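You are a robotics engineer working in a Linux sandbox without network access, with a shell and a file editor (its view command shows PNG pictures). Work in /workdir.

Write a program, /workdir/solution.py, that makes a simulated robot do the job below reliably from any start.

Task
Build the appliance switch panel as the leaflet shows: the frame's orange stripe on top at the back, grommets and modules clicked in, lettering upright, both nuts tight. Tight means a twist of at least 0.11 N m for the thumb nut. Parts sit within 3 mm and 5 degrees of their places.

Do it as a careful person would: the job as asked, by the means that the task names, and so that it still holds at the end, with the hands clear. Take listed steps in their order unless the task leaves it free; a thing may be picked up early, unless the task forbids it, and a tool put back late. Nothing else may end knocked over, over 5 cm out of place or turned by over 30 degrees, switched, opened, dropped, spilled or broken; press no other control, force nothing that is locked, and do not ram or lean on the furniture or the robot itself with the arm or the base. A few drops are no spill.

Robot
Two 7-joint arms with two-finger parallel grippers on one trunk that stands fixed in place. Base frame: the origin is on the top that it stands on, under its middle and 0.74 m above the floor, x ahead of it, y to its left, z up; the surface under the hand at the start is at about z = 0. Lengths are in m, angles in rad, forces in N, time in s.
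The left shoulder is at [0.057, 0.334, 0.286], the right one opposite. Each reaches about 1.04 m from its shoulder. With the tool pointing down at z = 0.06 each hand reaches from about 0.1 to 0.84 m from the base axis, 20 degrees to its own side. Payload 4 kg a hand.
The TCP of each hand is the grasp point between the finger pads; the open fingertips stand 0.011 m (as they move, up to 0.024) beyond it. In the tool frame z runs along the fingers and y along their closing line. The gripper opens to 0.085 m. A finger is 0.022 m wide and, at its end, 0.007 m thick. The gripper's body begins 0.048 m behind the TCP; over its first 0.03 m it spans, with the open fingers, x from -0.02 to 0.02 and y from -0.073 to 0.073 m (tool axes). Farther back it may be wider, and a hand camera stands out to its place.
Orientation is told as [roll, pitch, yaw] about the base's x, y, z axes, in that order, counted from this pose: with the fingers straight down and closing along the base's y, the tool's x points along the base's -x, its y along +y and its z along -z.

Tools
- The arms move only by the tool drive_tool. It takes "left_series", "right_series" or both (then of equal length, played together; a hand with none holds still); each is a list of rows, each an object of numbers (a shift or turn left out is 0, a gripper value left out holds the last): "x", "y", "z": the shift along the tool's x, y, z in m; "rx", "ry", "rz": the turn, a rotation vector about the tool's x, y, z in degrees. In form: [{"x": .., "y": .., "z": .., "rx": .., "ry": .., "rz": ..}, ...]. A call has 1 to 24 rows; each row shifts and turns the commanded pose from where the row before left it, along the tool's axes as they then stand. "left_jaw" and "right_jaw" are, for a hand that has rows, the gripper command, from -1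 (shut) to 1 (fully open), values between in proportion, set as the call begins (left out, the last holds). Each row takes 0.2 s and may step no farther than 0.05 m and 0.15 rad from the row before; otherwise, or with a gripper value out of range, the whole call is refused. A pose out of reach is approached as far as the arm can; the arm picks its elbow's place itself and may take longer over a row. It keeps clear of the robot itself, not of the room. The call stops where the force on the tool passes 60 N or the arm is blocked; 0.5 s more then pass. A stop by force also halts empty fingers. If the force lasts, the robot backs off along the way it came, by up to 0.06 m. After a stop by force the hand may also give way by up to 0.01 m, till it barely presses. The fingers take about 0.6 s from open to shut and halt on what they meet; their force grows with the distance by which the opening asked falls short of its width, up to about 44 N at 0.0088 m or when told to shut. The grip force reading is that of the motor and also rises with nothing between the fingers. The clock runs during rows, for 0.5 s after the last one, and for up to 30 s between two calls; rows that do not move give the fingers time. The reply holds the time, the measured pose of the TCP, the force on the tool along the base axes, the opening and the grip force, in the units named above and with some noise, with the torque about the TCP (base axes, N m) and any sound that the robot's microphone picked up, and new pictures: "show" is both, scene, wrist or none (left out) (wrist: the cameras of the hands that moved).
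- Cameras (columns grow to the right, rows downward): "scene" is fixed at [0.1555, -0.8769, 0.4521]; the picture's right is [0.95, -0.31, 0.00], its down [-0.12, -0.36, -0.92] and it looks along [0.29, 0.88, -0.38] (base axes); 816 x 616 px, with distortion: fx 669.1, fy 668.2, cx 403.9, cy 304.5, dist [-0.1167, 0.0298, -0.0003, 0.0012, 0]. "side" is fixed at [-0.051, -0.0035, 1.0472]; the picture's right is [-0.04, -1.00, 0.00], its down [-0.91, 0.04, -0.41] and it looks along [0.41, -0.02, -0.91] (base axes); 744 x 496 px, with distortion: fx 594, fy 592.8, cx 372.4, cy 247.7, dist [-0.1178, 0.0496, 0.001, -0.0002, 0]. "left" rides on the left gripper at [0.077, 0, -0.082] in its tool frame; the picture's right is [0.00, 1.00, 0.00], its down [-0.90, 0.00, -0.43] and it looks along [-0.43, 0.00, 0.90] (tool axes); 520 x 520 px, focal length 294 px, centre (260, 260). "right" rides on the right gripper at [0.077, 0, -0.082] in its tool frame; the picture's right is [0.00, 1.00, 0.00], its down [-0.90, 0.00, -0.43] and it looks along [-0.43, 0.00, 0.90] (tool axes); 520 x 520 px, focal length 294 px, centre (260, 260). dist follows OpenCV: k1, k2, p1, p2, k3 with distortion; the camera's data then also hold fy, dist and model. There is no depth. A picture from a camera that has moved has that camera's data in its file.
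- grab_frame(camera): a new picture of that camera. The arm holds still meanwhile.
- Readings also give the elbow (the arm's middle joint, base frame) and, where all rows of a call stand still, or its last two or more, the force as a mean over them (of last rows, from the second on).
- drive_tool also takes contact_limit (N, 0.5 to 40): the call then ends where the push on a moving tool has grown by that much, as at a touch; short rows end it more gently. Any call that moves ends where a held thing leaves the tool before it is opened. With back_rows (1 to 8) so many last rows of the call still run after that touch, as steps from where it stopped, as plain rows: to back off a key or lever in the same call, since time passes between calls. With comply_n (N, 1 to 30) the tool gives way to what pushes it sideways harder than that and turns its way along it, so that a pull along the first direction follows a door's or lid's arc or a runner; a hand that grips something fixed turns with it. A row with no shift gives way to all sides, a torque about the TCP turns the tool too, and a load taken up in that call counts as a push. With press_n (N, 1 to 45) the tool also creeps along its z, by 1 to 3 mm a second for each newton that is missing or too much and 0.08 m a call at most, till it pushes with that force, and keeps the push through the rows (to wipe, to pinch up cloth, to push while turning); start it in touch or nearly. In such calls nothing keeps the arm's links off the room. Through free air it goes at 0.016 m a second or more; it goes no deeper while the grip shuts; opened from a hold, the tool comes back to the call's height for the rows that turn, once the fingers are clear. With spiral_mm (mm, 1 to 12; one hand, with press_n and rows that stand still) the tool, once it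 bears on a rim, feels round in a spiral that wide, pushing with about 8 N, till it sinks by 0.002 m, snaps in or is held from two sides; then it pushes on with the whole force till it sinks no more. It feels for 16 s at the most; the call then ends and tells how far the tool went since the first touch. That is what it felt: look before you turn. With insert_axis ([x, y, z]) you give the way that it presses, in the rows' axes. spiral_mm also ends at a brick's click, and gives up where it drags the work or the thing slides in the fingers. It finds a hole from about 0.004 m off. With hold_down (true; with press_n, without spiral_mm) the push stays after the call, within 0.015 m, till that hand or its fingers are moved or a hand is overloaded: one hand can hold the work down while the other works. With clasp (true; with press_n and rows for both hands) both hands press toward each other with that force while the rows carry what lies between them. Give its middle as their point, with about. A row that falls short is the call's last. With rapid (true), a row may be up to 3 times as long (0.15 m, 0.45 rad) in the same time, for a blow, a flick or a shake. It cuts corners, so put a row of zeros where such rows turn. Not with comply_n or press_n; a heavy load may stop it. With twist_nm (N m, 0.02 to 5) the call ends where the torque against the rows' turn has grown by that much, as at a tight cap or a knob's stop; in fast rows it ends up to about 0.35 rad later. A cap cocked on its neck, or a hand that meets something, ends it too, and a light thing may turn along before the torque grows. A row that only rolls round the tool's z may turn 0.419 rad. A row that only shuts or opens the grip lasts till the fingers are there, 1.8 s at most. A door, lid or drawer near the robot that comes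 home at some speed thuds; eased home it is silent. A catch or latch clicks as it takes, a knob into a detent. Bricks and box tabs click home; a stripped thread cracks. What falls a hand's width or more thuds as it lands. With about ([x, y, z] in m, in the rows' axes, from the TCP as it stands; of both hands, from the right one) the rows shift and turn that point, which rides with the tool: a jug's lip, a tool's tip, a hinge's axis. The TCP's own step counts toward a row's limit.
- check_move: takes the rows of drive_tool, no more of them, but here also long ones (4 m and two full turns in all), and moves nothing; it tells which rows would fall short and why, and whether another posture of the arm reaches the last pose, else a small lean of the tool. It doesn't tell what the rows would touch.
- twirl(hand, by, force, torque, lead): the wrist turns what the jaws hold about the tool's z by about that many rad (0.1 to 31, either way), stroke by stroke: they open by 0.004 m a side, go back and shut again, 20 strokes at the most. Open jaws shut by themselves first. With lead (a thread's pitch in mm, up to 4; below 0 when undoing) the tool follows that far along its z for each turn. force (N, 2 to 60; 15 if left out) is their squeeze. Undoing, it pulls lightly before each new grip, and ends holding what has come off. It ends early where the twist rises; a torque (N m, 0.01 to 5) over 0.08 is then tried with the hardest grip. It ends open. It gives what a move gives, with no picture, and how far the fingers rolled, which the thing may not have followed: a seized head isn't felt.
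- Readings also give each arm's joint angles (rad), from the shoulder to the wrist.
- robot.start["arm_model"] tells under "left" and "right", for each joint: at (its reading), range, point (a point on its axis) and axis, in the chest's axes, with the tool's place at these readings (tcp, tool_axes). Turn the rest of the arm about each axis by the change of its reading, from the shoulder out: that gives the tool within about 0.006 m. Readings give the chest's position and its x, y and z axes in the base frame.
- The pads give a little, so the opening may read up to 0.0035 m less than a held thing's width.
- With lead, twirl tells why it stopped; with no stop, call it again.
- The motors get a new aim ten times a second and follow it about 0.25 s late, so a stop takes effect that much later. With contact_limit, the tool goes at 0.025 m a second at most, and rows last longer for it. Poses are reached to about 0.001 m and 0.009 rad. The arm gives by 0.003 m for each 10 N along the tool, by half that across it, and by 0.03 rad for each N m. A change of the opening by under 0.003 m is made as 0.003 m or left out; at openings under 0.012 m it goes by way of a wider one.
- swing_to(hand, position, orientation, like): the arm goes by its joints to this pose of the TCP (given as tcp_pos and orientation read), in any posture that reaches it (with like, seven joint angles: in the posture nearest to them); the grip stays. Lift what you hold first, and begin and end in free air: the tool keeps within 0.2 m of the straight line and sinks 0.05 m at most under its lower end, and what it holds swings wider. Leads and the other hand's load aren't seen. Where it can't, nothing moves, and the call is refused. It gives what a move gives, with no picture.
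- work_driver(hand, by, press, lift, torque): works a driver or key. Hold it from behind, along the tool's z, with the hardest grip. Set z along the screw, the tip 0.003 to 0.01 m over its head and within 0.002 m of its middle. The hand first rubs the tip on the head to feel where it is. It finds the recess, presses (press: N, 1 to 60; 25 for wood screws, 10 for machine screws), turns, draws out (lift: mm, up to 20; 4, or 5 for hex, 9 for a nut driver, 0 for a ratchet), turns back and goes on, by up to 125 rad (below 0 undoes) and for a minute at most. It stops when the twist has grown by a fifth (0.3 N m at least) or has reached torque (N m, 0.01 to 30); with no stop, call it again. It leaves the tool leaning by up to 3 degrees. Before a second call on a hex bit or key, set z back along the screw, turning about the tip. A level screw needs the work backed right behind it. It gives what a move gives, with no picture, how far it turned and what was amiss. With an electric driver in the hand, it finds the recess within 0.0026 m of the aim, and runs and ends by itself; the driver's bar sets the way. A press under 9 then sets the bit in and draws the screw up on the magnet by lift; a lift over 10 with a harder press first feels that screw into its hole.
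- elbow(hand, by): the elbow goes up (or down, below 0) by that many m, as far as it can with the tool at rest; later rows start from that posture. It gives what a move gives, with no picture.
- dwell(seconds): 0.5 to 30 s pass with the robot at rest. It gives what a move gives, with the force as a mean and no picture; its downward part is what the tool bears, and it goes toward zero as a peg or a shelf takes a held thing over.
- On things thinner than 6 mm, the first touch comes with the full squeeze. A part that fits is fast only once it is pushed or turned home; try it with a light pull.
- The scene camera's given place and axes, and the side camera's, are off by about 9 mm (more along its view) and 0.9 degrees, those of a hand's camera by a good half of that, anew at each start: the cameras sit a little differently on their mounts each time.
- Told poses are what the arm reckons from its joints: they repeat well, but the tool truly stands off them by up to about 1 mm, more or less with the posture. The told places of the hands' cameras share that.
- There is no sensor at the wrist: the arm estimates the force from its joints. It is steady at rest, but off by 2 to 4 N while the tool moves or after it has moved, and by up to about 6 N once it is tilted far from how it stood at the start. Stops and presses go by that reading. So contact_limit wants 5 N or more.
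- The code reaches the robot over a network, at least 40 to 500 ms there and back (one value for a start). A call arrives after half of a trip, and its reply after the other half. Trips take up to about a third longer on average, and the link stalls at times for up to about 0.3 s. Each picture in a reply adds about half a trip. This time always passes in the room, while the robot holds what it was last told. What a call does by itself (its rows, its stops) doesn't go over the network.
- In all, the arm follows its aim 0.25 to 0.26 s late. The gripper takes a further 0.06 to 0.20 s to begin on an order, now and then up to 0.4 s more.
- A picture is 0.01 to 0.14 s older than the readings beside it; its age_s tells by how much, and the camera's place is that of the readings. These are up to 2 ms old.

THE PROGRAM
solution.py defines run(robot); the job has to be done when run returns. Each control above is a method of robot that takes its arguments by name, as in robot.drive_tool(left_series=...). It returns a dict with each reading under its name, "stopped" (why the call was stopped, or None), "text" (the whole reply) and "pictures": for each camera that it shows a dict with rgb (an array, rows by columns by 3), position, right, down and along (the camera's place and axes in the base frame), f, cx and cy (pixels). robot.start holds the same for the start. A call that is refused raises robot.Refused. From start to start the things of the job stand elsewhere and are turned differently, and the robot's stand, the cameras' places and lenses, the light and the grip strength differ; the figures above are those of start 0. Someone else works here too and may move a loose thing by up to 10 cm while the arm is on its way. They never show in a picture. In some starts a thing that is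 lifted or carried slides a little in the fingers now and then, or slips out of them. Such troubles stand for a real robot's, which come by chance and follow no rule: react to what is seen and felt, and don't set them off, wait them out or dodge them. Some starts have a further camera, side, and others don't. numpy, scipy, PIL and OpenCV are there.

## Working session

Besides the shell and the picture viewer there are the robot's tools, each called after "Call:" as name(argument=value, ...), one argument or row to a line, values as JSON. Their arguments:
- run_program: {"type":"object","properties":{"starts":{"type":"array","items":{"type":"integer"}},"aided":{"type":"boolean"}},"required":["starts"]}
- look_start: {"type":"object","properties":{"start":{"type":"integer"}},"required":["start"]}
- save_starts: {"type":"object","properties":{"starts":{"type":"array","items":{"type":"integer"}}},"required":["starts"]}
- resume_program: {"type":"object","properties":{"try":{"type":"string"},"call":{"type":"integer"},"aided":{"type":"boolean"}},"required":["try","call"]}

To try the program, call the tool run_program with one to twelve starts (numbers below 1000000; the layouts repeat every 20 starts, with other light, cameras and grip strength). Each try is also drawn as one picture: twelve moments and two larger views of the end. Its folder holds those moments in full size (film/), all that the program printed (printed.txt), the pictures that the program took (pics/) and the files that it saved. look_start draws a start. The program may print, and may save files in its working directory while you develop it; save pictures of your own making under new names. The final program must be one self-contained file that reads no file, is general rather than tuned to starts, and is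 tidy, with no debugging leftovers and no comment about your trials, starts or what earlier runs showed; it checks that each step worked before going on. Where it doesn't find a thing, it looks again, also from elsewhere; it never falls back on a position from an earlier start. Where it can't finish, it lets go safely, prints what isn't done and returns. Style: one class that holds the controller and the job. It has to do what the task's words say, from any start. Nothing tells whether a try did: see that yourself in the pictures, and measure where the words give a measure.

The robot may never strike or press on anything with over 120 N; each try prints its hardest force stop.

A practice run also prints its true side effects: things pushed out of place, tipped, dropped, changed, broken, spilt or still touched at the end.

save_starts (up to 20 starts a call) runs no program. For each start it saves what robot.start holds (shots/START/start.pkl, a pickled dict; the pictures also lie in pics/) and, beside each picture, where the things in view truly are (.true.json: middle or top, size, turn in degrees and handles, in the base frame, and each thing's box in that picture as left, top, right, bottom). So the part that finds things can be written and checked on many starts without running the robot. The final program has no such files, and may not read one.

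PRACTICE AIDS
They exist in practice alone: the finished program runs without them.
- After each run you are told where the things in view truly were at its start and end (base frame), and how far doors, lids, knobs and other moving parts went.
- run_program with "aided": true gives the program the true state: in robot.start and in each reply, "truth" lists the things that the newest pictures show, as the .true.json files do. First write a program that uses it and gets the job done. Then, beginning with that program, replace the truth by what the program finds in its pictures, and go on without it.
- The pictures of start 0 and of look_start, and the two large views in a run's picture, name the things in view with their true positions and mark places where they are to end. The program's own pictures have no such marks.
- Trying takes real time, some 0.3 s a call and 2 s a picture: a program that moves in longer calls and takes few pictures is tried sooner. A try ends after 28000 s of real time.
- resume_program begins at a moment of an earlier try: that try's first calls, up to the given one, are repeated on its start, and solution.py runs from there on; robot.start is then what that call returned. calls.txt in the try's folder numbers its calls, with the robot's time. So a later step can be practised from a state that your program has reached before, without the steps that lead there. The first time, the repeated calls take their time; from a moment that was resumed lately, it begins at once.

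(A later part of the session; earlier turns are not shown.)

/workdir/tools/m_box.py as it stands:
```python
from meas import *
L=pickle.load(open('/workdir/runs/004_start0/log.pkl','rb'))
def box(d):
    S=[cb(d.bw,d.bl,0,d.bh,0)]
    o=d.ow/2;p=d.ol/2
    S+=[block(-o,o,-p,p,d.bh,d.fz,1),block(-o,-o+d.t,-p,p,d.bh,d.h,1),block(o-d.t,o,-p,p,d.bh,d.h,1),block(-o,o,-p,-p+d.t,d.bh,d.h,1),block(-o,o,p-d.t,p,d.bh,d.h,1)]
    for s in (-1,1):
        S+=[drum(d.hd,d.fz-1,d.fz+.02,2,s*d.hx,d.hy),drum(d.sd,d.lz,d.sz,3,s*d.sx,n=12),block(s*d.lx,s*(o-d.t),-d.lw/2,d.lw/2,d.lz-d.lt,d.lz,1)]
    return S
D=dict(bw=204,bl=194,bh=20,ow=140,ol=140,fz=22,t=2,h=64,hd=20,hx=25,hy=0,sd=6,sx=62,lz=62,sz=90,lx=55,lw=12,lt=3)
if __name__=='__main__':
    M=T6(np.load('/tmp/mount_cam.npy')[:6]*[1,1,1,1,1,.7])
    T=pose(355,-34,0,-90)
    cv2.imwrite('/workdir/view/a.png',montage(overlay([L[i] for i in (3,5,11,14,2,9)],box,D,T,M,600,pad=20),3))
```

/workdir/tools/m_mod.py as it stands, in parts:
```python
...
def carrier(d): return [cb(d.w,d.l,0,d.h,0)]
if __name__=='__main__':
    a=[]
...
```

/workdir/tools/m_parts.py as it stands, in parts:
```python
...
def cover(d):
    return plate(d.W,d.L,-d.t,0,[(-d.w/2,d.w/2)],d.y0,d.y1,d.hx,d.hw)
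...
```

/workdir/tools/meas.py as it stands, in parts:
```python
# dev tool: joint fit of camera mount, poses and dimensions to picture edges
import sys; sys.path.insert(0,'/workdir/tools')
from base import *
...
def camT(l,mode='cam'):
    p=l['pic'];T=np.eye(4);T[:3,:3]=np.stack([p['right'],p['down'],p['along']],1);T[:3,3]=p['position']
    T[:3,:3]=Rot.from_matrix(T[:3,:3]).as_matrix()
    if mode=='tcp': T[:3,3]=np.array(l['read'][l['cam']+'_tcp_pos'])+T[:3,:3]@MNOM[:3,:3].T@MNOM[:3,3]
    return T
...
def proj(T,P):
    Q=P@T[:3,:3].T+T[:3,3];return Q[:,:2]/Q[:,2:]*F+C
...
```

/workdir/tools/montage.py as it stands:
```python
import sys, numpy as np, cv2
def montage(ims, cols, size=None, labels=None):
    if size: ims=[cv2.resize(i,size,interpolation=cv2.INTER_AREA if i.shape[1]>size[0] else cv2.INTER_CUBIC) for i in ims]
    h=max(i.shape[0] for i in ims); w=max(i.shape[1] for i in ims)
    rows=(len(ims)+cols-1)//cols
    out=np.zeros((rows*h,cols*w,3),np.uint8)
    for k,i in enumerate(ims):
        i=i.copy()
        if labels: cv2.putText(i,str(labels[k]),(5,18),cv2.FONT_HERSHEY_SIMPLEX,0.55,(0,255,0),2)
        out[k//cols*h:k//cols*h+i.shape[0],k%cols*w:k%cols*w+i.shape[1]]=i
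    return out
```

View /workdir/view/a.png

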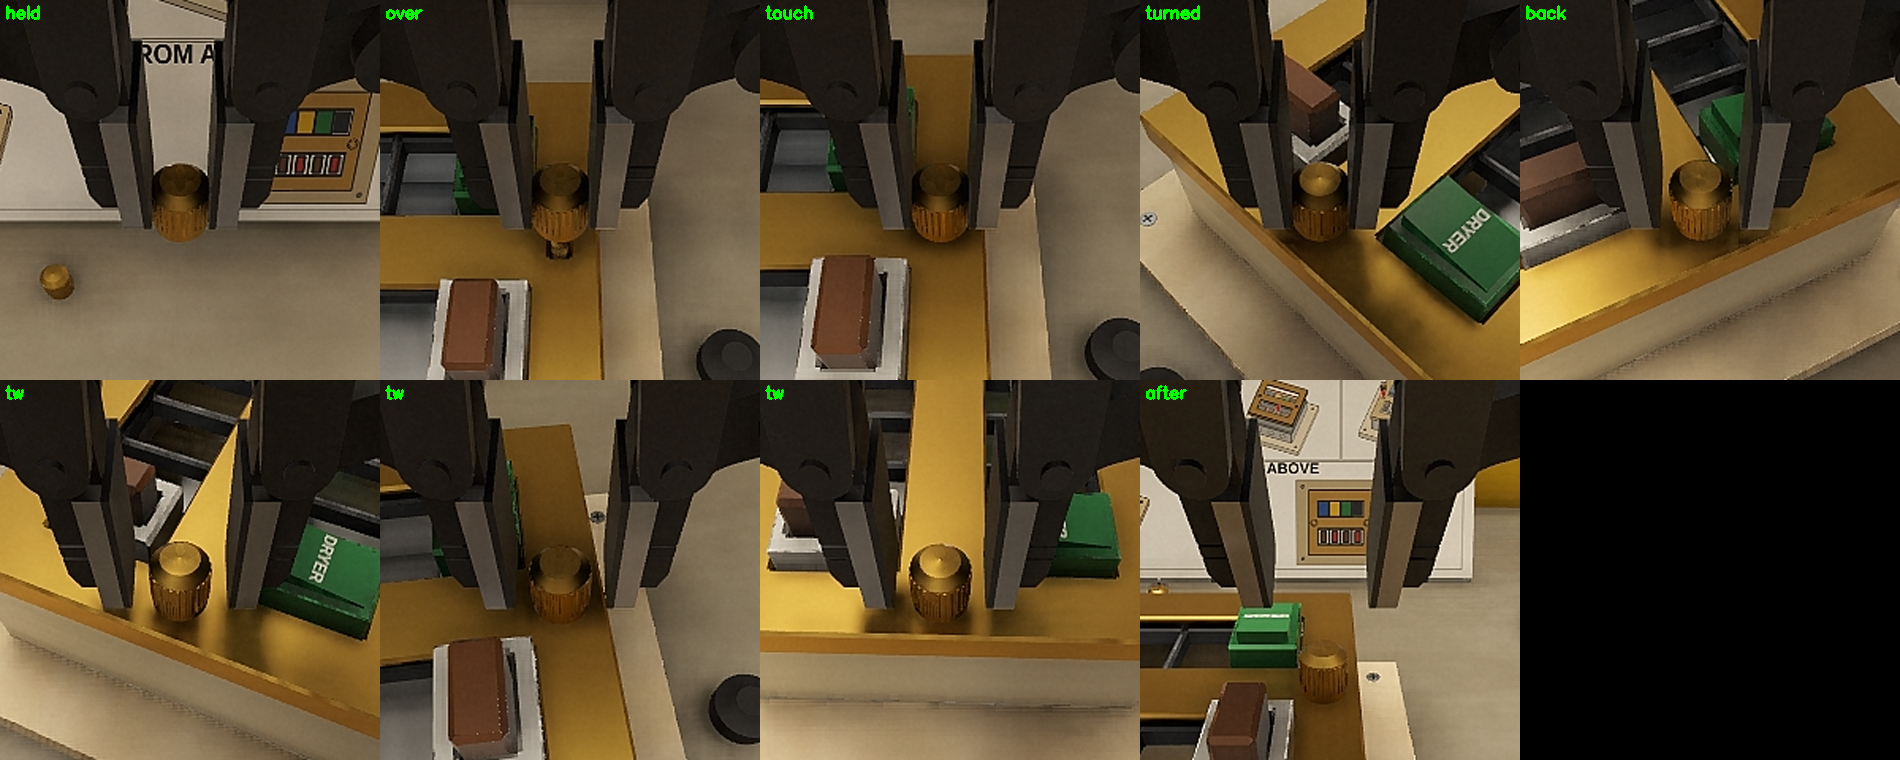

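```bash
cd /workdir/tools; cat > /tmp/g.py <<'E'
import sys; sys.path.insert(0,'/workdir/tools')
from m_parts import *
L=pickle.load(open('/workdir/runs/006_start0/log.pkl','rb'))
out=[]
for i,ax in ((0,0),(1,1),(2,1)):
    l=L[i];T=np.linalg.inv(camT(l,'tcp')@M)
    p=np.array(l['read']['left_tcp_pos']);R=rpy(*l['read']['left_orientation'])
    a,b=np.meshgrid(np.arange(-130,130,.5),np.arange(-300,50,.5))
    P=p+(a.reshape(-1,1)*R[:,ax]+b.reshape(-1,1)*R[:,2])/1000
    im=cv2.remap(l['pic']['rgb'][...,::-1],proj(T,P).reshape(*a.shape,2).astype('f4'),None,cv2.INTER_CUBIC)
    im=(255*(im/255.)**0.55).astype('u1')
    for v in range(-120,130,20): cv2.line(im,((v+130)*2,0),((v+130)*2,700),(0,255,0) if v==0 else (255,120,0),1); cv2.putText(im,str(v),((v+130)*2-12,695),0,.35,(0,0,255))
    for v in range(-300,50,20): cv2.line(im,(0,(v+300)*2),(520,(v+300)*2),(0,255,0) if v==0 else (255,120,0),1); cv2.putText(im,str(v),(0,(v+300)*2),0,.35,(0,0,255))
    out.append(im); print(l['read']['left_gripper_width'])
cv2.imwrite('/workdir/view/a.png',montage(out,3))
E
python3 /tmp/g.py
```

```text
0.0396
0.0396
0.0852
```

View /workdir/view/a.png

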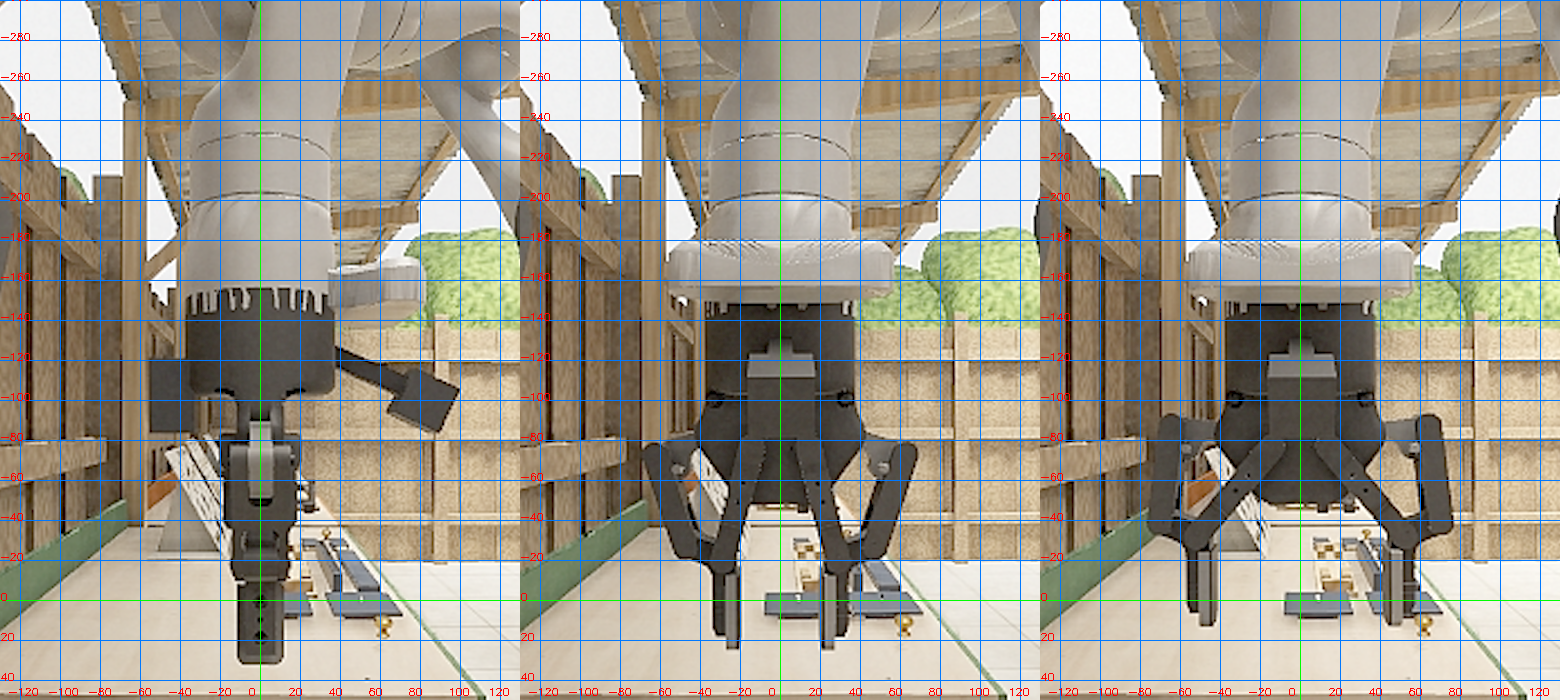

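```bash
cd /workdir; cat > /tmp/v.py <<'E'
import sys,pickle; sys.path.insert(0,'/workdir/tools')
from montage import *
ims=[]
for n in range(20):
    s=pickle.load(open(f'shots/{n}/start.pkl','rb'))
    ims.append(s['pictures']['right' if n%2==0 else 'left']['rgb'][::-1,::-1,::-1].copy())
    print(n,np.round(np.array(s['left_tcp_pos'])*1000),np.round(s['left_orientation'],1),np.round(np.array(s['right_tcp_pos'])*1000),np.round(s['right_orientation'],1),s['pictures']['left']['f'],s['pictures']['right']['f'],s['pictures']['right']['rgb'].shape[0],s['arm_model']['left']['point'][0])
cv2.imwrite('/workdir/view/a.png',montage(ims,5,(380,380),list(range(20))))
E
python3 /tmp/v.py; head -12 runs/006_start0/printed.txt | cut -c1-100 | tail -3; grep -n -E "touch|press" runs/006_start0/printed.txt | head -7 | cut -c1-200
```

```text
0 [403. 221. 366.] [-0. -0. -0.] [ 441. -130.  320.] [0. 0. 0.] 293.5 293.5 520 [0.06, 0.33, -0.1283]
1 [368. 276. 366.] [-0. -0.  0.] [453. -79. 289.] [ 0.  0. -0.] 293.5 293.5 520 [0.06, 0.33, -0.1283]
2 [451. 303. 347.] [0. 0. 0.] [455. -67. 369.] [0. 0. 0.] 293.5 293.5 520 [0.06, 0.33, -0.1283]
3 [424. 177. 352.] [0. 0. 0.] [ 426. -174.  337.] [0. 0. 0.] 293.5 293.5 520 [0.06, 0.33, -0.1283]
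4 [435. 325. 307.] [-0.  0.  0.] [456. -64. 380.] [ 0.  0. -0.] 293.5 293.5 520 [0.06, 0.33, -0.1283]
5 [365.  93. 374.] [0. 0. 0.] [ 457. -296.  327.] [ 0. -0.  0.] 293.5 293.5 520 [0.06, 0.33, -0.1283]
6 [384. 253. 350.] [-0.  0.  0.] [ 447. -108.  305.] [ 0.  0. -0.] 293.5 293.5 520 [0.06, 0.33, -0.1283]
7 [407. 214. 300.] [0. 0. 0.] [ 431. -161.  292.] [0. 0. 0.] 293.5 293.5 520 [0.06, 0.33, -0.1283]
8 [472. 522. 278.] [0. 0. 0.] [376.   0. 365.] [0. 0. 0.] 293.5 293.5 520 [0.06, 0.33, -0.1283]
9 [448. 307. 298.] [0. 0. 0.] [454. -71. 369.] [-0.  0.  0.] 293.5 293.5 520 [0.06, 0.33, -0.1283]
10 [432. 161. 358.] [ 0. -0.  0.] [ 453. -301.  295.] [ 0. -0.  0.] 293.5 293.5 520 [0.06, 0.33, -0.1283]
11 [487. 451. 343.] [ 0. -0. -0.] [376.   4. 314.] [0. 0. 0.] 293.5 293.5 520 [0.06, 0.33, -0.1283]
12 [440. 319. 380.] [-0. -0.  0.] [373. -45. 344.] [0. 0. 0.] 293.5 293.5 520 [0.06, 0.33, -0.1283]
13 [436. 450. 288.] [0. 0. 0.] [376.  -3. 271.] [0. 0. 0.] 293.5 293.5 520 [0.06, 0.33, -0.1283]
14 [468. 277. 272.] [-0. -0.  0.] [ 435. -149.  319.] [0. 0. 0.] 293.5 293.5 520 [0.06, 0.33, -0.1283]
15 [395. 372. 350.] [-0.  0. -0.] [374.  44. 311.] [0. 0. 0.] 293.5 293.5 520 [0.06, 0.33, -0.1283]
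16 [421. 345. 331.] [ 0. -0.  0.] [451. -87. 273.] [0. 0. 0.] 293.5 293.5 520 [0.06, 0.33, -0.1283]
17 [534. 430. 295.] [0. 0. 0.] [452. -81. 326.] [ 0. -0.  0.] 293.5 293.5 520 [0.06, 0.33, -0.1283]
18 [456. 296. 358.] [-0. -0.  0.] [ 503. -205.  283.] [ 0. -0.  0.] 293.5 293.5 520 [0.06, 0.33, -0.1283]
19 [406. 216. 367.] [ 0. -0.  0.] [ 431. -160.  342.] [0. 0. 0.] 293.5 293.5 520 [0.06, 0.33, -0.1283]
lift t 47.4 p [ 322.1 -338.1  159.9] o [0.0, 0.0, 0.213] F [-1.4, 0.5, -1.9] M [0.12, -0.37, -0.01] 
over t 52.9 p [390.6 -40.4 108.9] o [-0.004, -0.004, -0.002] F [-1.7, 0.6, -1.9] M [-0.01, -0.55, -0
   truth [([0.366, -0.04, 0.092], -90.0, 0)]
13:touch t 55.4 p [390.7 -39.8  78.5] o [-0.002, -0.004, -0.002] F [-1.6, 0.8, -0.2] M [0.15, -0.42, 0.06] w 0.0552 g 42.8 STOP:True [''] ['stopped in row 6 (right hand)']
20:touch t 74.9 p [395.9 -79.1  93.1] o [-0.005, 0.004, -1.571] F [-1.6, 1.5, 1.1] M [-0.07, -0.47, -0.04] w 0.034 g 43.5 STOP:True [''] ['stopped in row 6 (right hand)']
21:press10 t 76.7 p [396.2 -78.7  93.1] o [-0.003, 0.005, -1.572] F [-2.1, -0.6, 9.7] M [-0.01, -0.21, 0.01] w 0.034 g 43.9  [] []
22:press20 t 78.5 p [396.4 -78.6  92.8] o [0.0, 0.004, -1.569] F [-4.0, -0.6, 18.1] M [0.02, -0.6, -0.06] w 0.034 g 44.5  [] []
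23:press30 t 80.3 p [396.5 -78.6  92.7] o [0.0, 0.006, -1.571] F [-5.9, -2.6, 28.0] M [0.05, -0.41, -0.14] w 0.034 g 44.2  [] []
24:press40 t 82.1 p [396.5 -78.5  92.6] o [0.0, 0.004, -1.571] F [-7.6, -5.6, 41.1] M [0.02, -0.17, 0.0] w 0.034 g 43.6  [] []
31:touch t 101.1 p [334.3 -79.9  94.8] o [0.004, 0.002, -1.574] F [-1.5, 0.1, 0.6] M [0.22, -0.3, 0.05] w 0.034 g 44.0 STOP:True [''] ['stopped in row 6 (right hand)']
```

View /workdir/view/a.png

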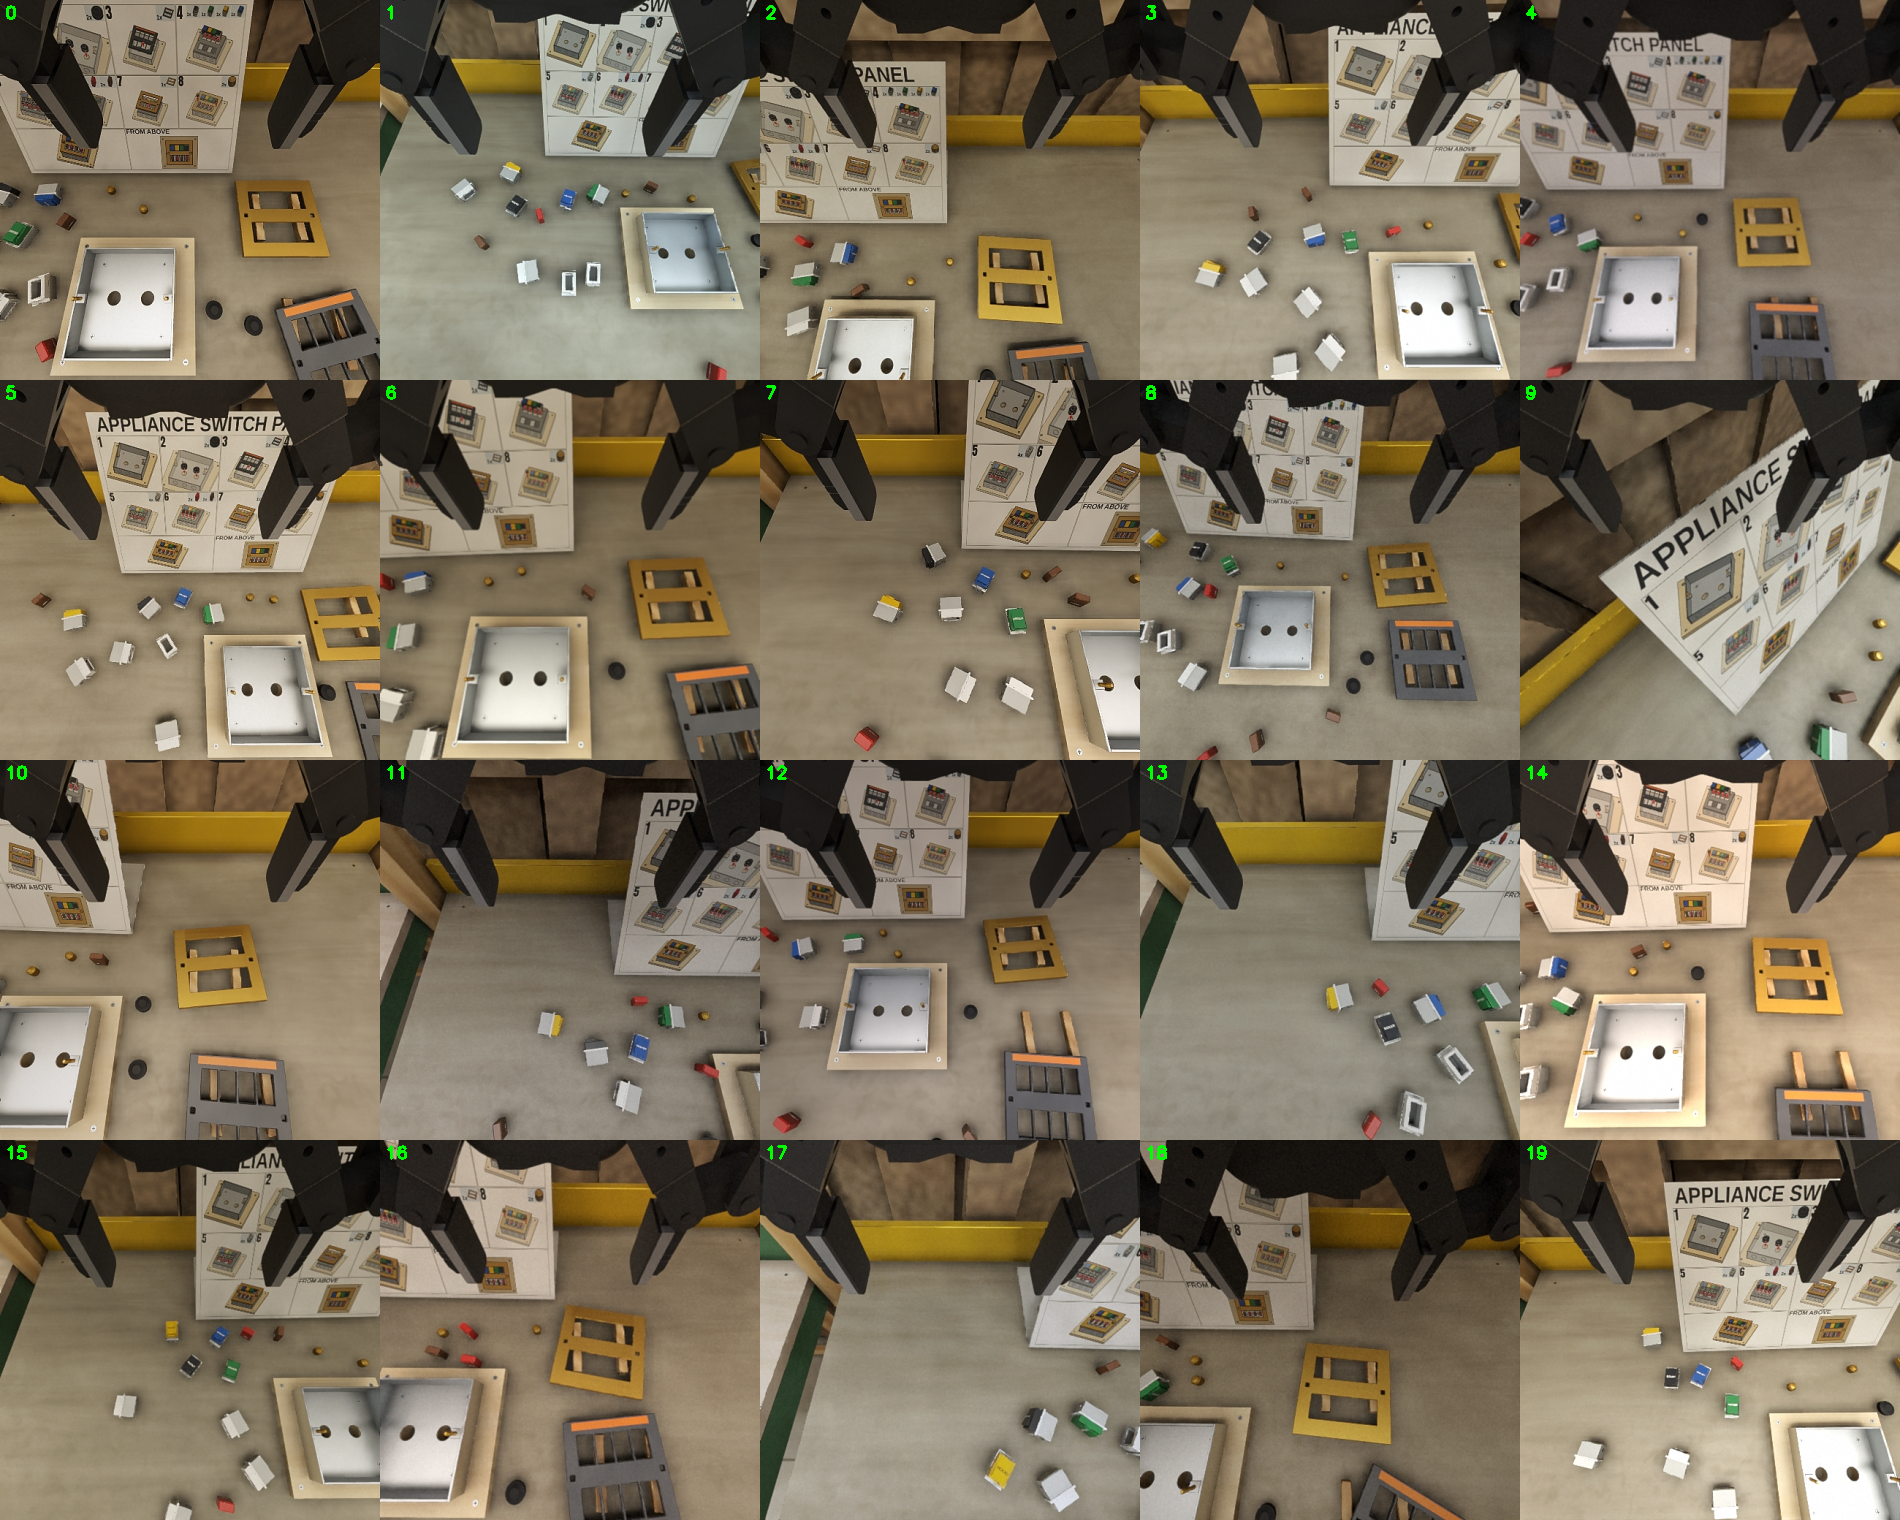

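```bash
mkdir -p /workdir/src; cd /workdir/src; cat > 1_geometry.py <<'E'
"""Builds the appliance switch panel with two arms and their hand cameras.

Lengths are in mm and poses are 4 x 4 matrices, in the base frame unless said otherwise.
Panel axes: x to the right, y to the back (toward the leaflet), z up from the bench.
"""
from types import SimpleNamespace as Record

import cv2
import numpy as np
from scipy.ndimage import gaussian_filter1d
from scipy.spatial.transform import Rotation

X, Y, Z = np.eye(3)
QUARTER = np.pi / 2


# ---------------------------------------------------------------- geometry

def turn(vector):
    """The rotation matrix of a rotation vector."""
    return cv2.Rodrigues(np.asarray(vector, float))[0]


def turn_vector(matrix):
    return Rotation.from_matrix(matrix).as_rotvec()


def pose(at=(0, 0, 0), axes=None):
    result = np.eye(4)
    result[:3, 3] = at
    if axes is not None:
        result[:3, :3] = axes
    return result


def moved(where, points):
    return points @ where[:3, :3].T + where[:3, 3]


def lifted(where, height):
    return pose(height * Z) @ where


def inverse(where):
    return pose(-where[:3, 3] @ where[:3, :3], where[:3, :3].T)


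def unit(vector):
    return vector / max(np.linalg.norm(vector), 1e-9)


def wrapped(angle):
    return (angle + np.pi) % (2 * np.pi) - np.pi


def bearing(vector):
    return np.arctan2(vector[1], vector[0])


def apart(one, other):
    """The distance and the angle between two poses."""
    cosine = (np.trace(one[:3, :3].T @ other[:3, :3]) - 1) / 2
    return np.linalg.norm(one[:3, 3] - other[:3, 3]), np.arccos(np.clip(cosine, -1, 1))


def swing(start, end):
    """The shortest rotation vector that takes one direction into another."""
    axis = np.cross(start, end)
    return unit(axis) * np.arctan2(np.linalg.norm(axis), start @ end)


def boxes(where, spans):
    """Oriented boxes (rows of centre, three axes, half sizes) from spans (x0, x1, y0, y1, z0, z1)."""
    spans = np.array(spans, float).reshape(-1, 3, 2)
    result = np.empty((len(spans), 5, 3))
    result[:, 0] = moved(where, spans.mean(2))
    result[:, 1:4] = where[:3, :3].T
    result[:, 4] = np.abs(spans[..., 1] - spans[..., 0]) / 2
    return result


def box_corners(box):
    signs = np.array([(i, j, k) for i in (-1, 1) for j in (-1, 1) for k in (-1, 1)])
    return box[0] + (signs * box[4]) @ box[1:4]


def clearance(ones, others, enough=30):
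    """A lower bound of the distance between two sets of boxes; below 0 where they overlap."""
    reach = np.linalg.norm(ones[:, 4], axis=1)[:, None]
    local = np.einsum('ijk,jlk->ijl', ones[:, None, 0] - others[:, 0], others[:, 1:4])
    i, j = np.nonzero((np.abs(local) - others[:, 4]).max(2) < reach + enough)
    if not len(i):
        return enough
    a, b = ones[i], others[j]
    crossed = np.cross(a[:, 1:4, None], b[:, None, 1:4]).reshape(-1, 9, 3)
    axes = np.concatenate([a[:, 1:4], b[:, 1:4], crossed], 1)
    length = np.linalg.norm(axes, axis=2)
    gap = np.abs(axes @ (a[:, 0] - b[:, 0])[..., None])
    for side in (a, b):
        gap -= np.abs(axes @ side[:, 1:4].transpose(0, 2, 1)) @ side[:, 4, :, None]
    gap = np.where(length > 1e-3, gap[..., 0] / np.maximum(length, 1e-3), -np.inf)
    return min(gap.max(1).min(), enough)


# ---------------------------------------------------------------- shapes of the things

def ring(x0, x1, y0, y1, z):
    return np.array([(x0, y0, z), (x1, y0, z), (x1, y1, z), (x0, y1, z)], float)


def block(x0, x1, y0, y1, z0, z1, paint):
    return ring(x0, x1, y0, y1, z0), ring(x0, x1, y0, y1, z1), paint


def slab(width, length, z0, z1, paint):
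    return block(-width / 2, width / 2, -length / 2, length / 2, z0, z1, paint)


def drum(lower, upper, z0, z1, paint, x=0, sides=20):
    angle = np.arange(sides) * 2 * np.pi / sides
    circle = np.c_[np.cos(angle), np.sin(angle), 0 * angle] / 2
    return circle * lower + (x, 0, z0), circle * upper + (x, 0, z1), paint


def shape(solids):
    """Gathers convex solids, each two rings of corners and a paint, for ray casting and edge matching."""
    normals, offsets, edges, paints = [], [], [], []
    for low, high, paint in solids:
        ahead = np.roll(np.arange(len(low)), -1)
        caps = [np.cross(cap[1] - cap[0], cap[2] - cap[0]) for cap in (low, high)]
        normal = np.vstack([np.cross(high[ahead] - low, high - low[ahead])] + caps)
        anchor = np.vstack([low, low[0], high[0]])
        outward = np.sign(((anchor - (low + high).mean(0) / 2) * normal).sum(1))
        normal *= (outward / np.linalg.norm(normal, axis=1))[:, None]
        normals.append(normal)
        offsets.append((normal * anchor).sum(1))
        edges.append(np.stack([np.vstack([low, high, low]), np.vstack([low[ahead], high[ahead], high])], 1))
        paints += [paint] * len(normal)
    corners = np.vstack(edges)[:, 0]
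    counts = [len(offset) for offset in offsets]
    span = np.c_[corners.min(0), corners.max(0)]
    return Record(normals=np.vstack(normals), offsets=np.concatenate(offsets), edges=np.vstack(edges),
                  first=np.cumsum([0] + counts[:-1]), owner=np.repeat(np.arange(len(counts)), counts),
                  paints=np.array(paints), corners=corners, span=span, middle=span.mean(1),
                  radius=np.linalg.norm(corners - span.mean(1), axis=1).max())


def cast(model, origin, rays):
    """The depth along each ray and the face that it meets (inf and -1 for none)."""
    slope = rays @ model.normals.T
    slope[slope == 0] = 1e-12
    depth = (model.offsets - model.normals @ origin) / slope
    entry = np.where(slope < 0, depth, -np.inf)
    enter = np.maximum.reduceat(entry, model.first, axis=1)
    leave = np.minimum.reduceat(np.where(slope > 0, depth, np.inf), model.first, axis=1)
    enter[(enter > leave) | (enter <= 0)] = np.inf
    nearest = enter.min(1)
    face = np.where(model.owner == enter.argmin(1)[:, None], entry, -np.inf).argmax(1)
    return nearest, np.where(np.isfinite(nearest), face, -1)


def plate(size, thickness, windows, near, far, hole, paint):
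    """A square plate with two rows of windows and a square hole for each stud."""
    edge, half = size / 2, hole / 2
    cuts = [-edge] + [x for window in windows for x in window] + [edge]
    spans = [(half - STUD_X, STUD_X - half, -half, half)]
    for side in (-1, 1):
        spans += [(-edge, edge, side * far, side * edge), (-edge, edge, side * half, side * near),
                  (side * (STUD_X + half), side * edge, -half, half)]
        spans += [(x0, x1, side * near, side * far) for x0, x1 in zip(cuts[::2], cuts[1::2])]
    return [block(*span, 0, thickness, paint) for span in spans]


def module(paint):
    solids = [slab(21.3, 36, 0, 22, WHITE), slab(25, 42, 22, 24.5, WHITE), slab(24, 34, 24.5, 35.3, paint)]
    if paint == WHITE:
        return solids + [slab(12.7, 24.8, 34, 35.32, CAVITY)]
    # The high end of the rocker, at -y, is the foot of its lettering.
    wedge = ring(-9.1, 9.1, -14, 14, 0) + np.outer([40.3, 40.3, 36.6, 36.6], Z)
    return solids + [(ring(-9.1, 9.1, -14, 14, 34), wedge, paint)]


def carrier(paint):
    return [slab(12, 24, 0, 29.5, paint), (ring(-6, 6, -12, 12, 29.5), ring(-4.5, 4.5, -10.5, 10.5, 31), paint)]


def back_box():
    solids = [slab(200, 190, 0, BOARD_TOP, BOARD), slab(139.7, 139.7, BOARD_TOP, FLOOR_TOP, STEEL)]
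    for side in (-1, 1):
        solids += [block(side * 67.85, side * 69.85, -69.85, 69.85, BOARD_TOP, RIM_TOP, STEEL),
                   block(-69.85, 69.85, side * 67.85, side * 69.85, BOARD_TOP, RIM_TOP, STEEL),
                   block(side * 55.3, side * 67.85, -5.65, 5.65, RIM_TOP - 3, RIM_TOP, STEEL),
                   drum(20.7, 20.7, FLOOR_TOP - 1, FLOOR_TOP + 0.02, HOLE, side * HOLE_X),
                   drum(5, 5, RIM_TOP, STUD_TOP, BRASS, side * STUD_X, 10)]
    return solids


BENCH, WHITE, CAVITY, BLUE, YELLOW, GREEN, BLACK, RED, BROWN, BRASS, SLATE, ORANGE, BOARD, STEEL, HOLE = range(15)
BOARD_TOP, FLOOR_TOP, RIM_TOP, FRAME_TOP, COVER_TOP, STUD_TOP = 18, 20, 58, 66, 72.5, 82
HOLE_X, STUD_X, ROW_Y, SLOT_XS = 26, 60.6, 30.7, (-39, -13, 13, 39)

SHAPES = {name: shape(solids) for name, solids in {
    'box': back_box(),
    'grommet': [drum(19, 19, 0, 5, BLACK), drum(26, 26, 5, 14, BLACK), drum(26, 12, 14, 18, BLACK)],
    'frame': plate(137.5, 8, [(x - 11.5, x + 11.5) for x in SLOT_XS], 11.8, 49.7, 6.9, SLATE)
    + [block(-56.5, 56.5, 56.7, 66.9, 7, 8.02, ORANGE)],
    'blue rocker': module(BLUE),
    'yellow rocker': module(YELLOW),
    'green rocker': module(GREEN),
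    'black rocker': module(BLACK),
    'fuse module': module(WHITE),
    'brown carrier': carrier(BROWN),
    'red carrier': carrier(RED),
    'cover': plate(145.5, 11, [(-52.8, 52.8)], 12.1, 50.2, 8, BRASS),
    'nut': [drum(15, 15, 0, 14, BRASS), drum(15, 10, 14, 17, BRASS)],
}.items()}
E
cat > 2_vision.py <<'E'


# ---------------------------------------------------------------- vision

def project(view, points):
    """Pixels and depths of points in a view."""
    local = (points - view.camera[:3, 3]) @ view.camera[:3, :3]
    depth = np.maximum(local[..., 2:], 1)
    return local[..., :2] / depth * view.focal + view.centre, depth[..., 0]


def rays_through(view, pixels):
    """Rays of unit depth through pixels."""
    flat = (pixels - view.centre) / view.focal
    return flat @ view.camera[:3, :2].T + view.camera[:3, 2]


def ground(view, pixels, height):
    """Where the rays through pixels meet a level plane."""
    rays = rays_through(view, pixels)
    return view.camera[:3, 3] + rays * (height - view.camera[2, 3]) / np.minimum(rays[..., 2:], -0.05)


def render(view, model, where, pixels):
    """The depth and the face of a model at each pixel."""
    back = inverse(where)
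    return cast(model, moved(back, view.camera[:3, 3]), rays_through(view, pixels) @ back[:3, :3].T)


def pick_from(image, pixels, outside=0):
    """The values of an image at the nearest pixels."""
    u, v = np.moveaxis(np.rint(pixels).astype(int), -1, 0)
    height, width = image.shape[:2]
    values = image[v.clip(0, height - 1), u.clip(0, width - 1)]
    values[(u < 0) | (v < 0) | (u >= width) | (v >= height)] = outside
    return values


def footprint(view, things, margin=0):
    """The mask of the pixels that some boxes cover."""
    mask = np.zeros(view.rgb.shape[:2], np.uint8)
    for box in things:
        pixels, depth = project(view, box_corners(box))
        if (depth > 1).any():
            hull = cv2.convexHull(np.rint(pixels.clip(-2e4, 2e4)).astype(np.int32))
            cv2.fillConvexPoly(mask, hull, 1)
    return cv2.dilate(mask, np.ones((2 * margin + 1,) * 2, np.uint8)) > 0


def visible_edges(view, model, where, hidden):
    """Points on the edges of a model that show in a view, with their pixels and the edges' normals there."""
    ends = project(view, moved(where, model.edges))[0]
    along = ends[:, 1] - ends[:, 0]
    length = np.linalg.norm(along, axis=1)
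    spacing = np.clip(np.ptp(ends[:, 0], axis=0).max() / 25, 2, 9)
    count = np.clip(np.rint(length / spacing), 1, 60).astype(int) * (length > 0.8)
    edge = np.repeat(np.arange(len(count)), count)
    share = (np.arange(len(edge)) - np.repeat(np.cumsum(count) - count, count) + 0.5) / count[edge]
    points = model.edges[edge, 0] + (model.edges[edge, 1] - model.edges[edge, 0]) * share[:, None]
    pixels, depth = project(view, moved(where, points))
    normal = (along[edge] / length[edge, None])[:, ::-1] * (1, -1)
    (one, face), (two, other) = (render(view, model, where, pixels + normal * side) for side in (-0.05, 0.05))
    one, two = np.minimum(one, 1e6), np.minimum(two, 1e6)
    crease = (model.normals[face] * model.normals[other]).sum(1) < 0.8
    shows = (np.abs(one - two) > 1.5) | crease | (model.paints[face] != model.paints[other])
    shows &= (np.abs(np.minimum(one, two) - depth) < 0.4) & ~pick_from(hidden, pixels, True)
    return Record(points=points[shows], pixels=pixels[shows], normal=normal[shows],
                  outline=(np.minimum(face, other) < 0)[shows])


def match_edges(view, edges, reach):
    """How far along its normal the picture's edge lies from each model edge point, and how clear it is."""
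    if not len(edges.pixels):
        return np.zeros(0), np.zeros(0)
    steps = np.arange(-2 * reach - 2, 2 * reach + 2.01, 0.5)
    tangent = edges.normal[:, ::-1] * (1, -1)
    probes = (edges.pixels[:, None, None] + edges.normal[:, None, None] * steps[:, None, None]
              + tangent[:, None, None] * np.array([-1.2, 0, 1.2])[:, None]).astype(np.float32)
    profile = cv2.remap(view.rgb, probes.reshape(len(probes), -1, 2), None, cv2.INTER_LINEAR,
                        borderMode=cv2.BORDER_REPLICATE).reshape(*probes.shape[:3], 3).mean(2)
    slope = np.linalg.norm(gaussian_filter1d(profile, 1.2, axis=1, order=1), axis=2) * 2
    inner = slope[:, 1:-1]
    peaks = inner * ((inner >= slope[:, :-2]) & (inner > slope[:, 2:]))
    best = (np.sqrt(peaks) * np.exp(-steps[1:-1] ** 2 / (2 * reach ** 2))).argmax(1) + 1
    before, peak, after = (slope[np.arange(len(best)), best + k] for k in (-1, 0, 1))
    fine = np.clip((before - after) / np.minimum(before - 2 * peak + after, -1e-6), -1, 1) / 4
    return steps[best] + fine, np.clip(peak / 12, 0, 1)


def nudged(where, twist):
    """A pose turned about its own origin and shifted, both along the base axes."""
    return pose(where[:3, 3] + twist[3:], turn(twist[:3]) @ where[:3, :3])


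def align(views, model, where, freedom, reaches, mount_freedom=None, hidden=None):
    """Fits a model's edges to pictures.

    The rows of freedom are the twists by which the pose may be off, each about as large as is likely.
    With mount_freedom the seat of the views' camera is fitted too, and the views are corrected by it.
    """
    mount_freedom = np.zeros((0, 6)) if mount_freedom is None else mount_freedom
    split = len(freedom)
    total = np.zeros(split + len(mount_freedom))
    for reach in reaches:
        matches = []
        for view in views:
            edges = visible_edges(view, model, where, view.hidden if hidden is None else hidden)
            offset, strength = match_edges(view, edges, reach)
            matches.append((edges, edges.pixels + edges.normal * offset[:, None], strength))
        for _ in range(3):
            normal_matrix, gradient = np.eye(len(total)), total.copy()
            for view, (edges, target, strength) in zip(views, matches):
                points = moved(where, edges.points)
                pixels, depth = project(view, points)
                error = ((pixels - target) * edges.normal).sum(1)
                slant = ((pixels - view.centre) * edges.normal).sum(1)
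                pull = np.c_[edges.normal * view.focal, -slant] / depth[:, None]
                push = pull @ view.camera[:3, :3].T
                local = moved(inverse(view.camera), points)
                rows = np.c_[np.c_[np.cross(points - where[:3, 3], push), push] @ freedom.T,
                             -np.c_[np.cross(local, pull), pull] @ mount_freedom.T]
                scale = max(reach / 3, 0.3)
                weight = strength ** 2 / (1 + (error / scale) ** 2) / (3 * scale) ** 2
                normal_matrix += rows.T @ (rows * weight[:, None])
                gradient += rows.T @ (error * weight)
            step = -np.linalg.solve(normal_matrix, gradient)
            total += step
            where = nudged(where, step[:split] @ freedom)
            for view in views:
                view.camera = view.camera @ nudged(np.eye(4), step[split:] @ mount_freedom)
    return where


def edge_support(view, model, where, hidden=None):
    """The share of a model's visible edge points that lie on an edge of the picture."""
    edges = visible_edges(view, model, where, view.hidden if hidden is None else hidden)
    offset, strength = match_edges(view, edges, 1)
    return (strength / (1 + (offset / 0.7) ** 4)).sum() / (len(offset) + 1)
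E
cat > /workdir/tools/dev.py <<'E'
import sys,pickle,json,time,glob,os; sys.path.insert(0,'/workdir/tools')
import numpy as np, cv2
from montage import montage
np.set_printoptions(precision=2,suppress=True,linewidth=170)
src=''.join(open(f).read() for f in sorted(glob.glob('/workdir/src/[0-9]*.py')))
open('/tmp/sol_dev.py','w').write(src); sys.path.insert(0,'/tmp')
from sol_dev import *
def over(view,items,size=240,pad=8,box=None,hidden=None):
    uv=[visible_edges(view,SHAPES[k] if isinstance(k,str) else k,T,view.hidden if hidden is None else hidden).pixels for k,T in items]
    uv=np.vstack(uv) if uv else np.zeros((0,2))
    if box is None:
        if not len(uv): box=(260,260,520)
        else: c=(uv.max(0)+uv.min(0))/2; box=(c[0],c[1],np.ptp(uv,axis=0).max()+2*pad)
    k=size/box[2]; A=np.array([[-k,0,size/2+k*box[0]],[0,-k,size/2+k*box[1]]])
    im=cv2.warpAffine(np.clip(view.rgb[...,::-1],0,255).astype('u1'),A,(size,size),flags=cv2.INTER_CUBIC)
    im=(255*(im/255.)**0.8).astype('u1')
    for q in uv@A[:,:2].T+A[:,2]: cv2.circle(im,tuple(int(round(a*8)) for a in q),6,(255,0,255),-1,cv2.LINE_AA,3)
    return im
def save(ims,cols,labels=None,name='a',size=None): cv2.imwrite(f'/workdir/view/{name}.png',montage(ims,cols,size,labels))
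E
cat > /tmp/c.py <<'E'
exec(open('/workdir/tools/dev.py').read())
def rawview(p):
    A=Rotation.from_matrix(np.stack([p['right'],p['down'],p['along']],1)).as_matrix()
    v=Record(rgb=p['rgb'].astype('f4'),camera=pose(np.array(p['position'])*1000,A),focal=p['f'],centre=np.array([259.5,259.5]))
    v.hidden=np.zeros((520,520),bool); v.hidden[305:,:160]=1; v.hidden[305:,360:]=1; v.hidden[470:]=1
    return v
def findbox(v):
    best=(0,)
    g=np.arange(-400,400,2.5); a,b=np.meshgrid(g,g); c=ground(v,np.array([260.,200]),0)
    grey=v.rgb.mean(2)
    for yaw in np.radians(np.arange(-135,-39,1.5)):
        R=turn(Z*yaw); sc=0
        for z,hx,hy in ((18,100,95),(58,69,69)):
            P=np.stack([a,b,0*a+z],-1)@R.T+c
            im=cv2.remap(grey,project(v,P)[0].astype('f4'),None,cv2.INTER_LINEAR,borderMode=cv2.BORDER_REPLICATE)
            gx=np.minimum(np.abs(cv2.Sobel(im,-1,1,0)),60);gy=np.minimum(np.abs(cv2.Sobel(im,-1,0,1)),60)
            V=cv2.blur(gx,(3,int(hy*2/2.5)));H=cv2.blur(gy,(int(hx*2/2.5),3));i,j=int(round(hx/2.5)),int(round(hy/2.5))
            sc=sc+np.roll(V,i,1)+np.roll(V,-i,1)+np.roll(H,j,0)+np.roll(H,-j,0)
        k=np.unravel_index(sc.argmax(),sc.shape)
        if sc[k]>best[0]: best=(sc[k],pose(np.array([a[k],b[k],0])@R.T+c,R))
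    return best[1]
FLAT=np.diag([.02,.02,.3,10,10,6.])
def truthpose(t):
    n=t['name'];k=[k for k in SHAPES if all(w in n for w in k.split())][0]
    if 'rocker' in n: k=' '.join(n.split()[:2])
    if 'carrier' in n: k=n.split()[0]+' carrier'
    c=np.array(t['centre'])*1000;y=np.radians(t['yaw'])
    R=turn(Z*y) if t['tilt']<45 else turn(Z*(y+np.pi))@turn(Y*np.radians(t['tilt']))
    return k,pose(c-R@SHAPES[k].middle,R)
if __name__=='__main__':
    D=[];ims=[]
    for n in range(20):
        s=pickle.load(open(f'/workdir/shots/{n}/start.pkl','rb'))
        for h in ('left','right'):
            v=rawview(s['pictures'][h]); items=[]
            T=align([v],SHAPES['box'],findbox(v),FLAT,(4,3,2,1.5,1)); e=edge_support(v,SHAPES['box'],T)
            if e>0.55: items.append(('box',T))
            tr=json.load(open(f'/workdir/shots/{n}/pics/000_{h}.true.json')); tr=tr[[k for k in tr if isinstance(tr[k],list)][0]] if isinstance(tr,dict) else tr
            for t in tr:
                k,T=truthpose(t); px=project(v,moved(T,SHAPES[k].corners))[0]
                if px.min()<8 or px.max()>510 or pick_from(v.hidden,px).any(): continue
                T=align([v],SHAPES[k],T,np.diag([.02,.02,.02,8,8,1.]),(5,4,3,2,1.5,1,1)); e2=edge_support(v,SHAPES[k],T)
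                if e2>0.55: items.append((k,T))
            D.append((n,h,v,items)); print(n,h,round(e,2),len(items),end='; ')
    pickle.dump(D,open('/tmp/startfits.pkl','wb'))
    save([over(v,it,480,box=(260,260,520)) for n,h,v,it in D[:8]],4)
E
cd /workdir; time python3 /tmp/c.py
```

```text
0 left 0.73 9; 0 right 0.93 4; 1 left 0.83 4; 1 right 0.52 4; 2 left 0.27 5; 2 right 0.89 7; 3 left 0.84 4; 3 right 0.42 2; 4 left 0.72 5; 4 right 0.72 5; 5 left 0.9 9; 5 right 0.0 0; 6 left 0.45 10; 6 right 0.85 6; 7 left 0.44 10; 7 right 0.82 5; 8 left 0.26 7; 8 right 0.84 5; 9 left 0.28 1; 9 right 0.88 6; 10 left 0.4 9; 10 right 0.53 4; 11 left 0.24 7; 11 right 0.93 6; 12 left 0.33 6; 12 right 0.87 6; 13 left 0.2 5; 13 right 0.86 4; 14 left 0.62 12; 14 right 0.81 3; 15 left 0.32 9; 15 right 0.91 10; 16 left 0.83 10; 16 right 0.27 3; 17 left 0.51 5; 17 right 0.8 8; 18 left 0.88 11; 18 right 0.0 1; 19 left 0.3 6; 19 right 0.47 2; 
real	0m56.269s
user	0m34.894s
sys	0m13.328s
```

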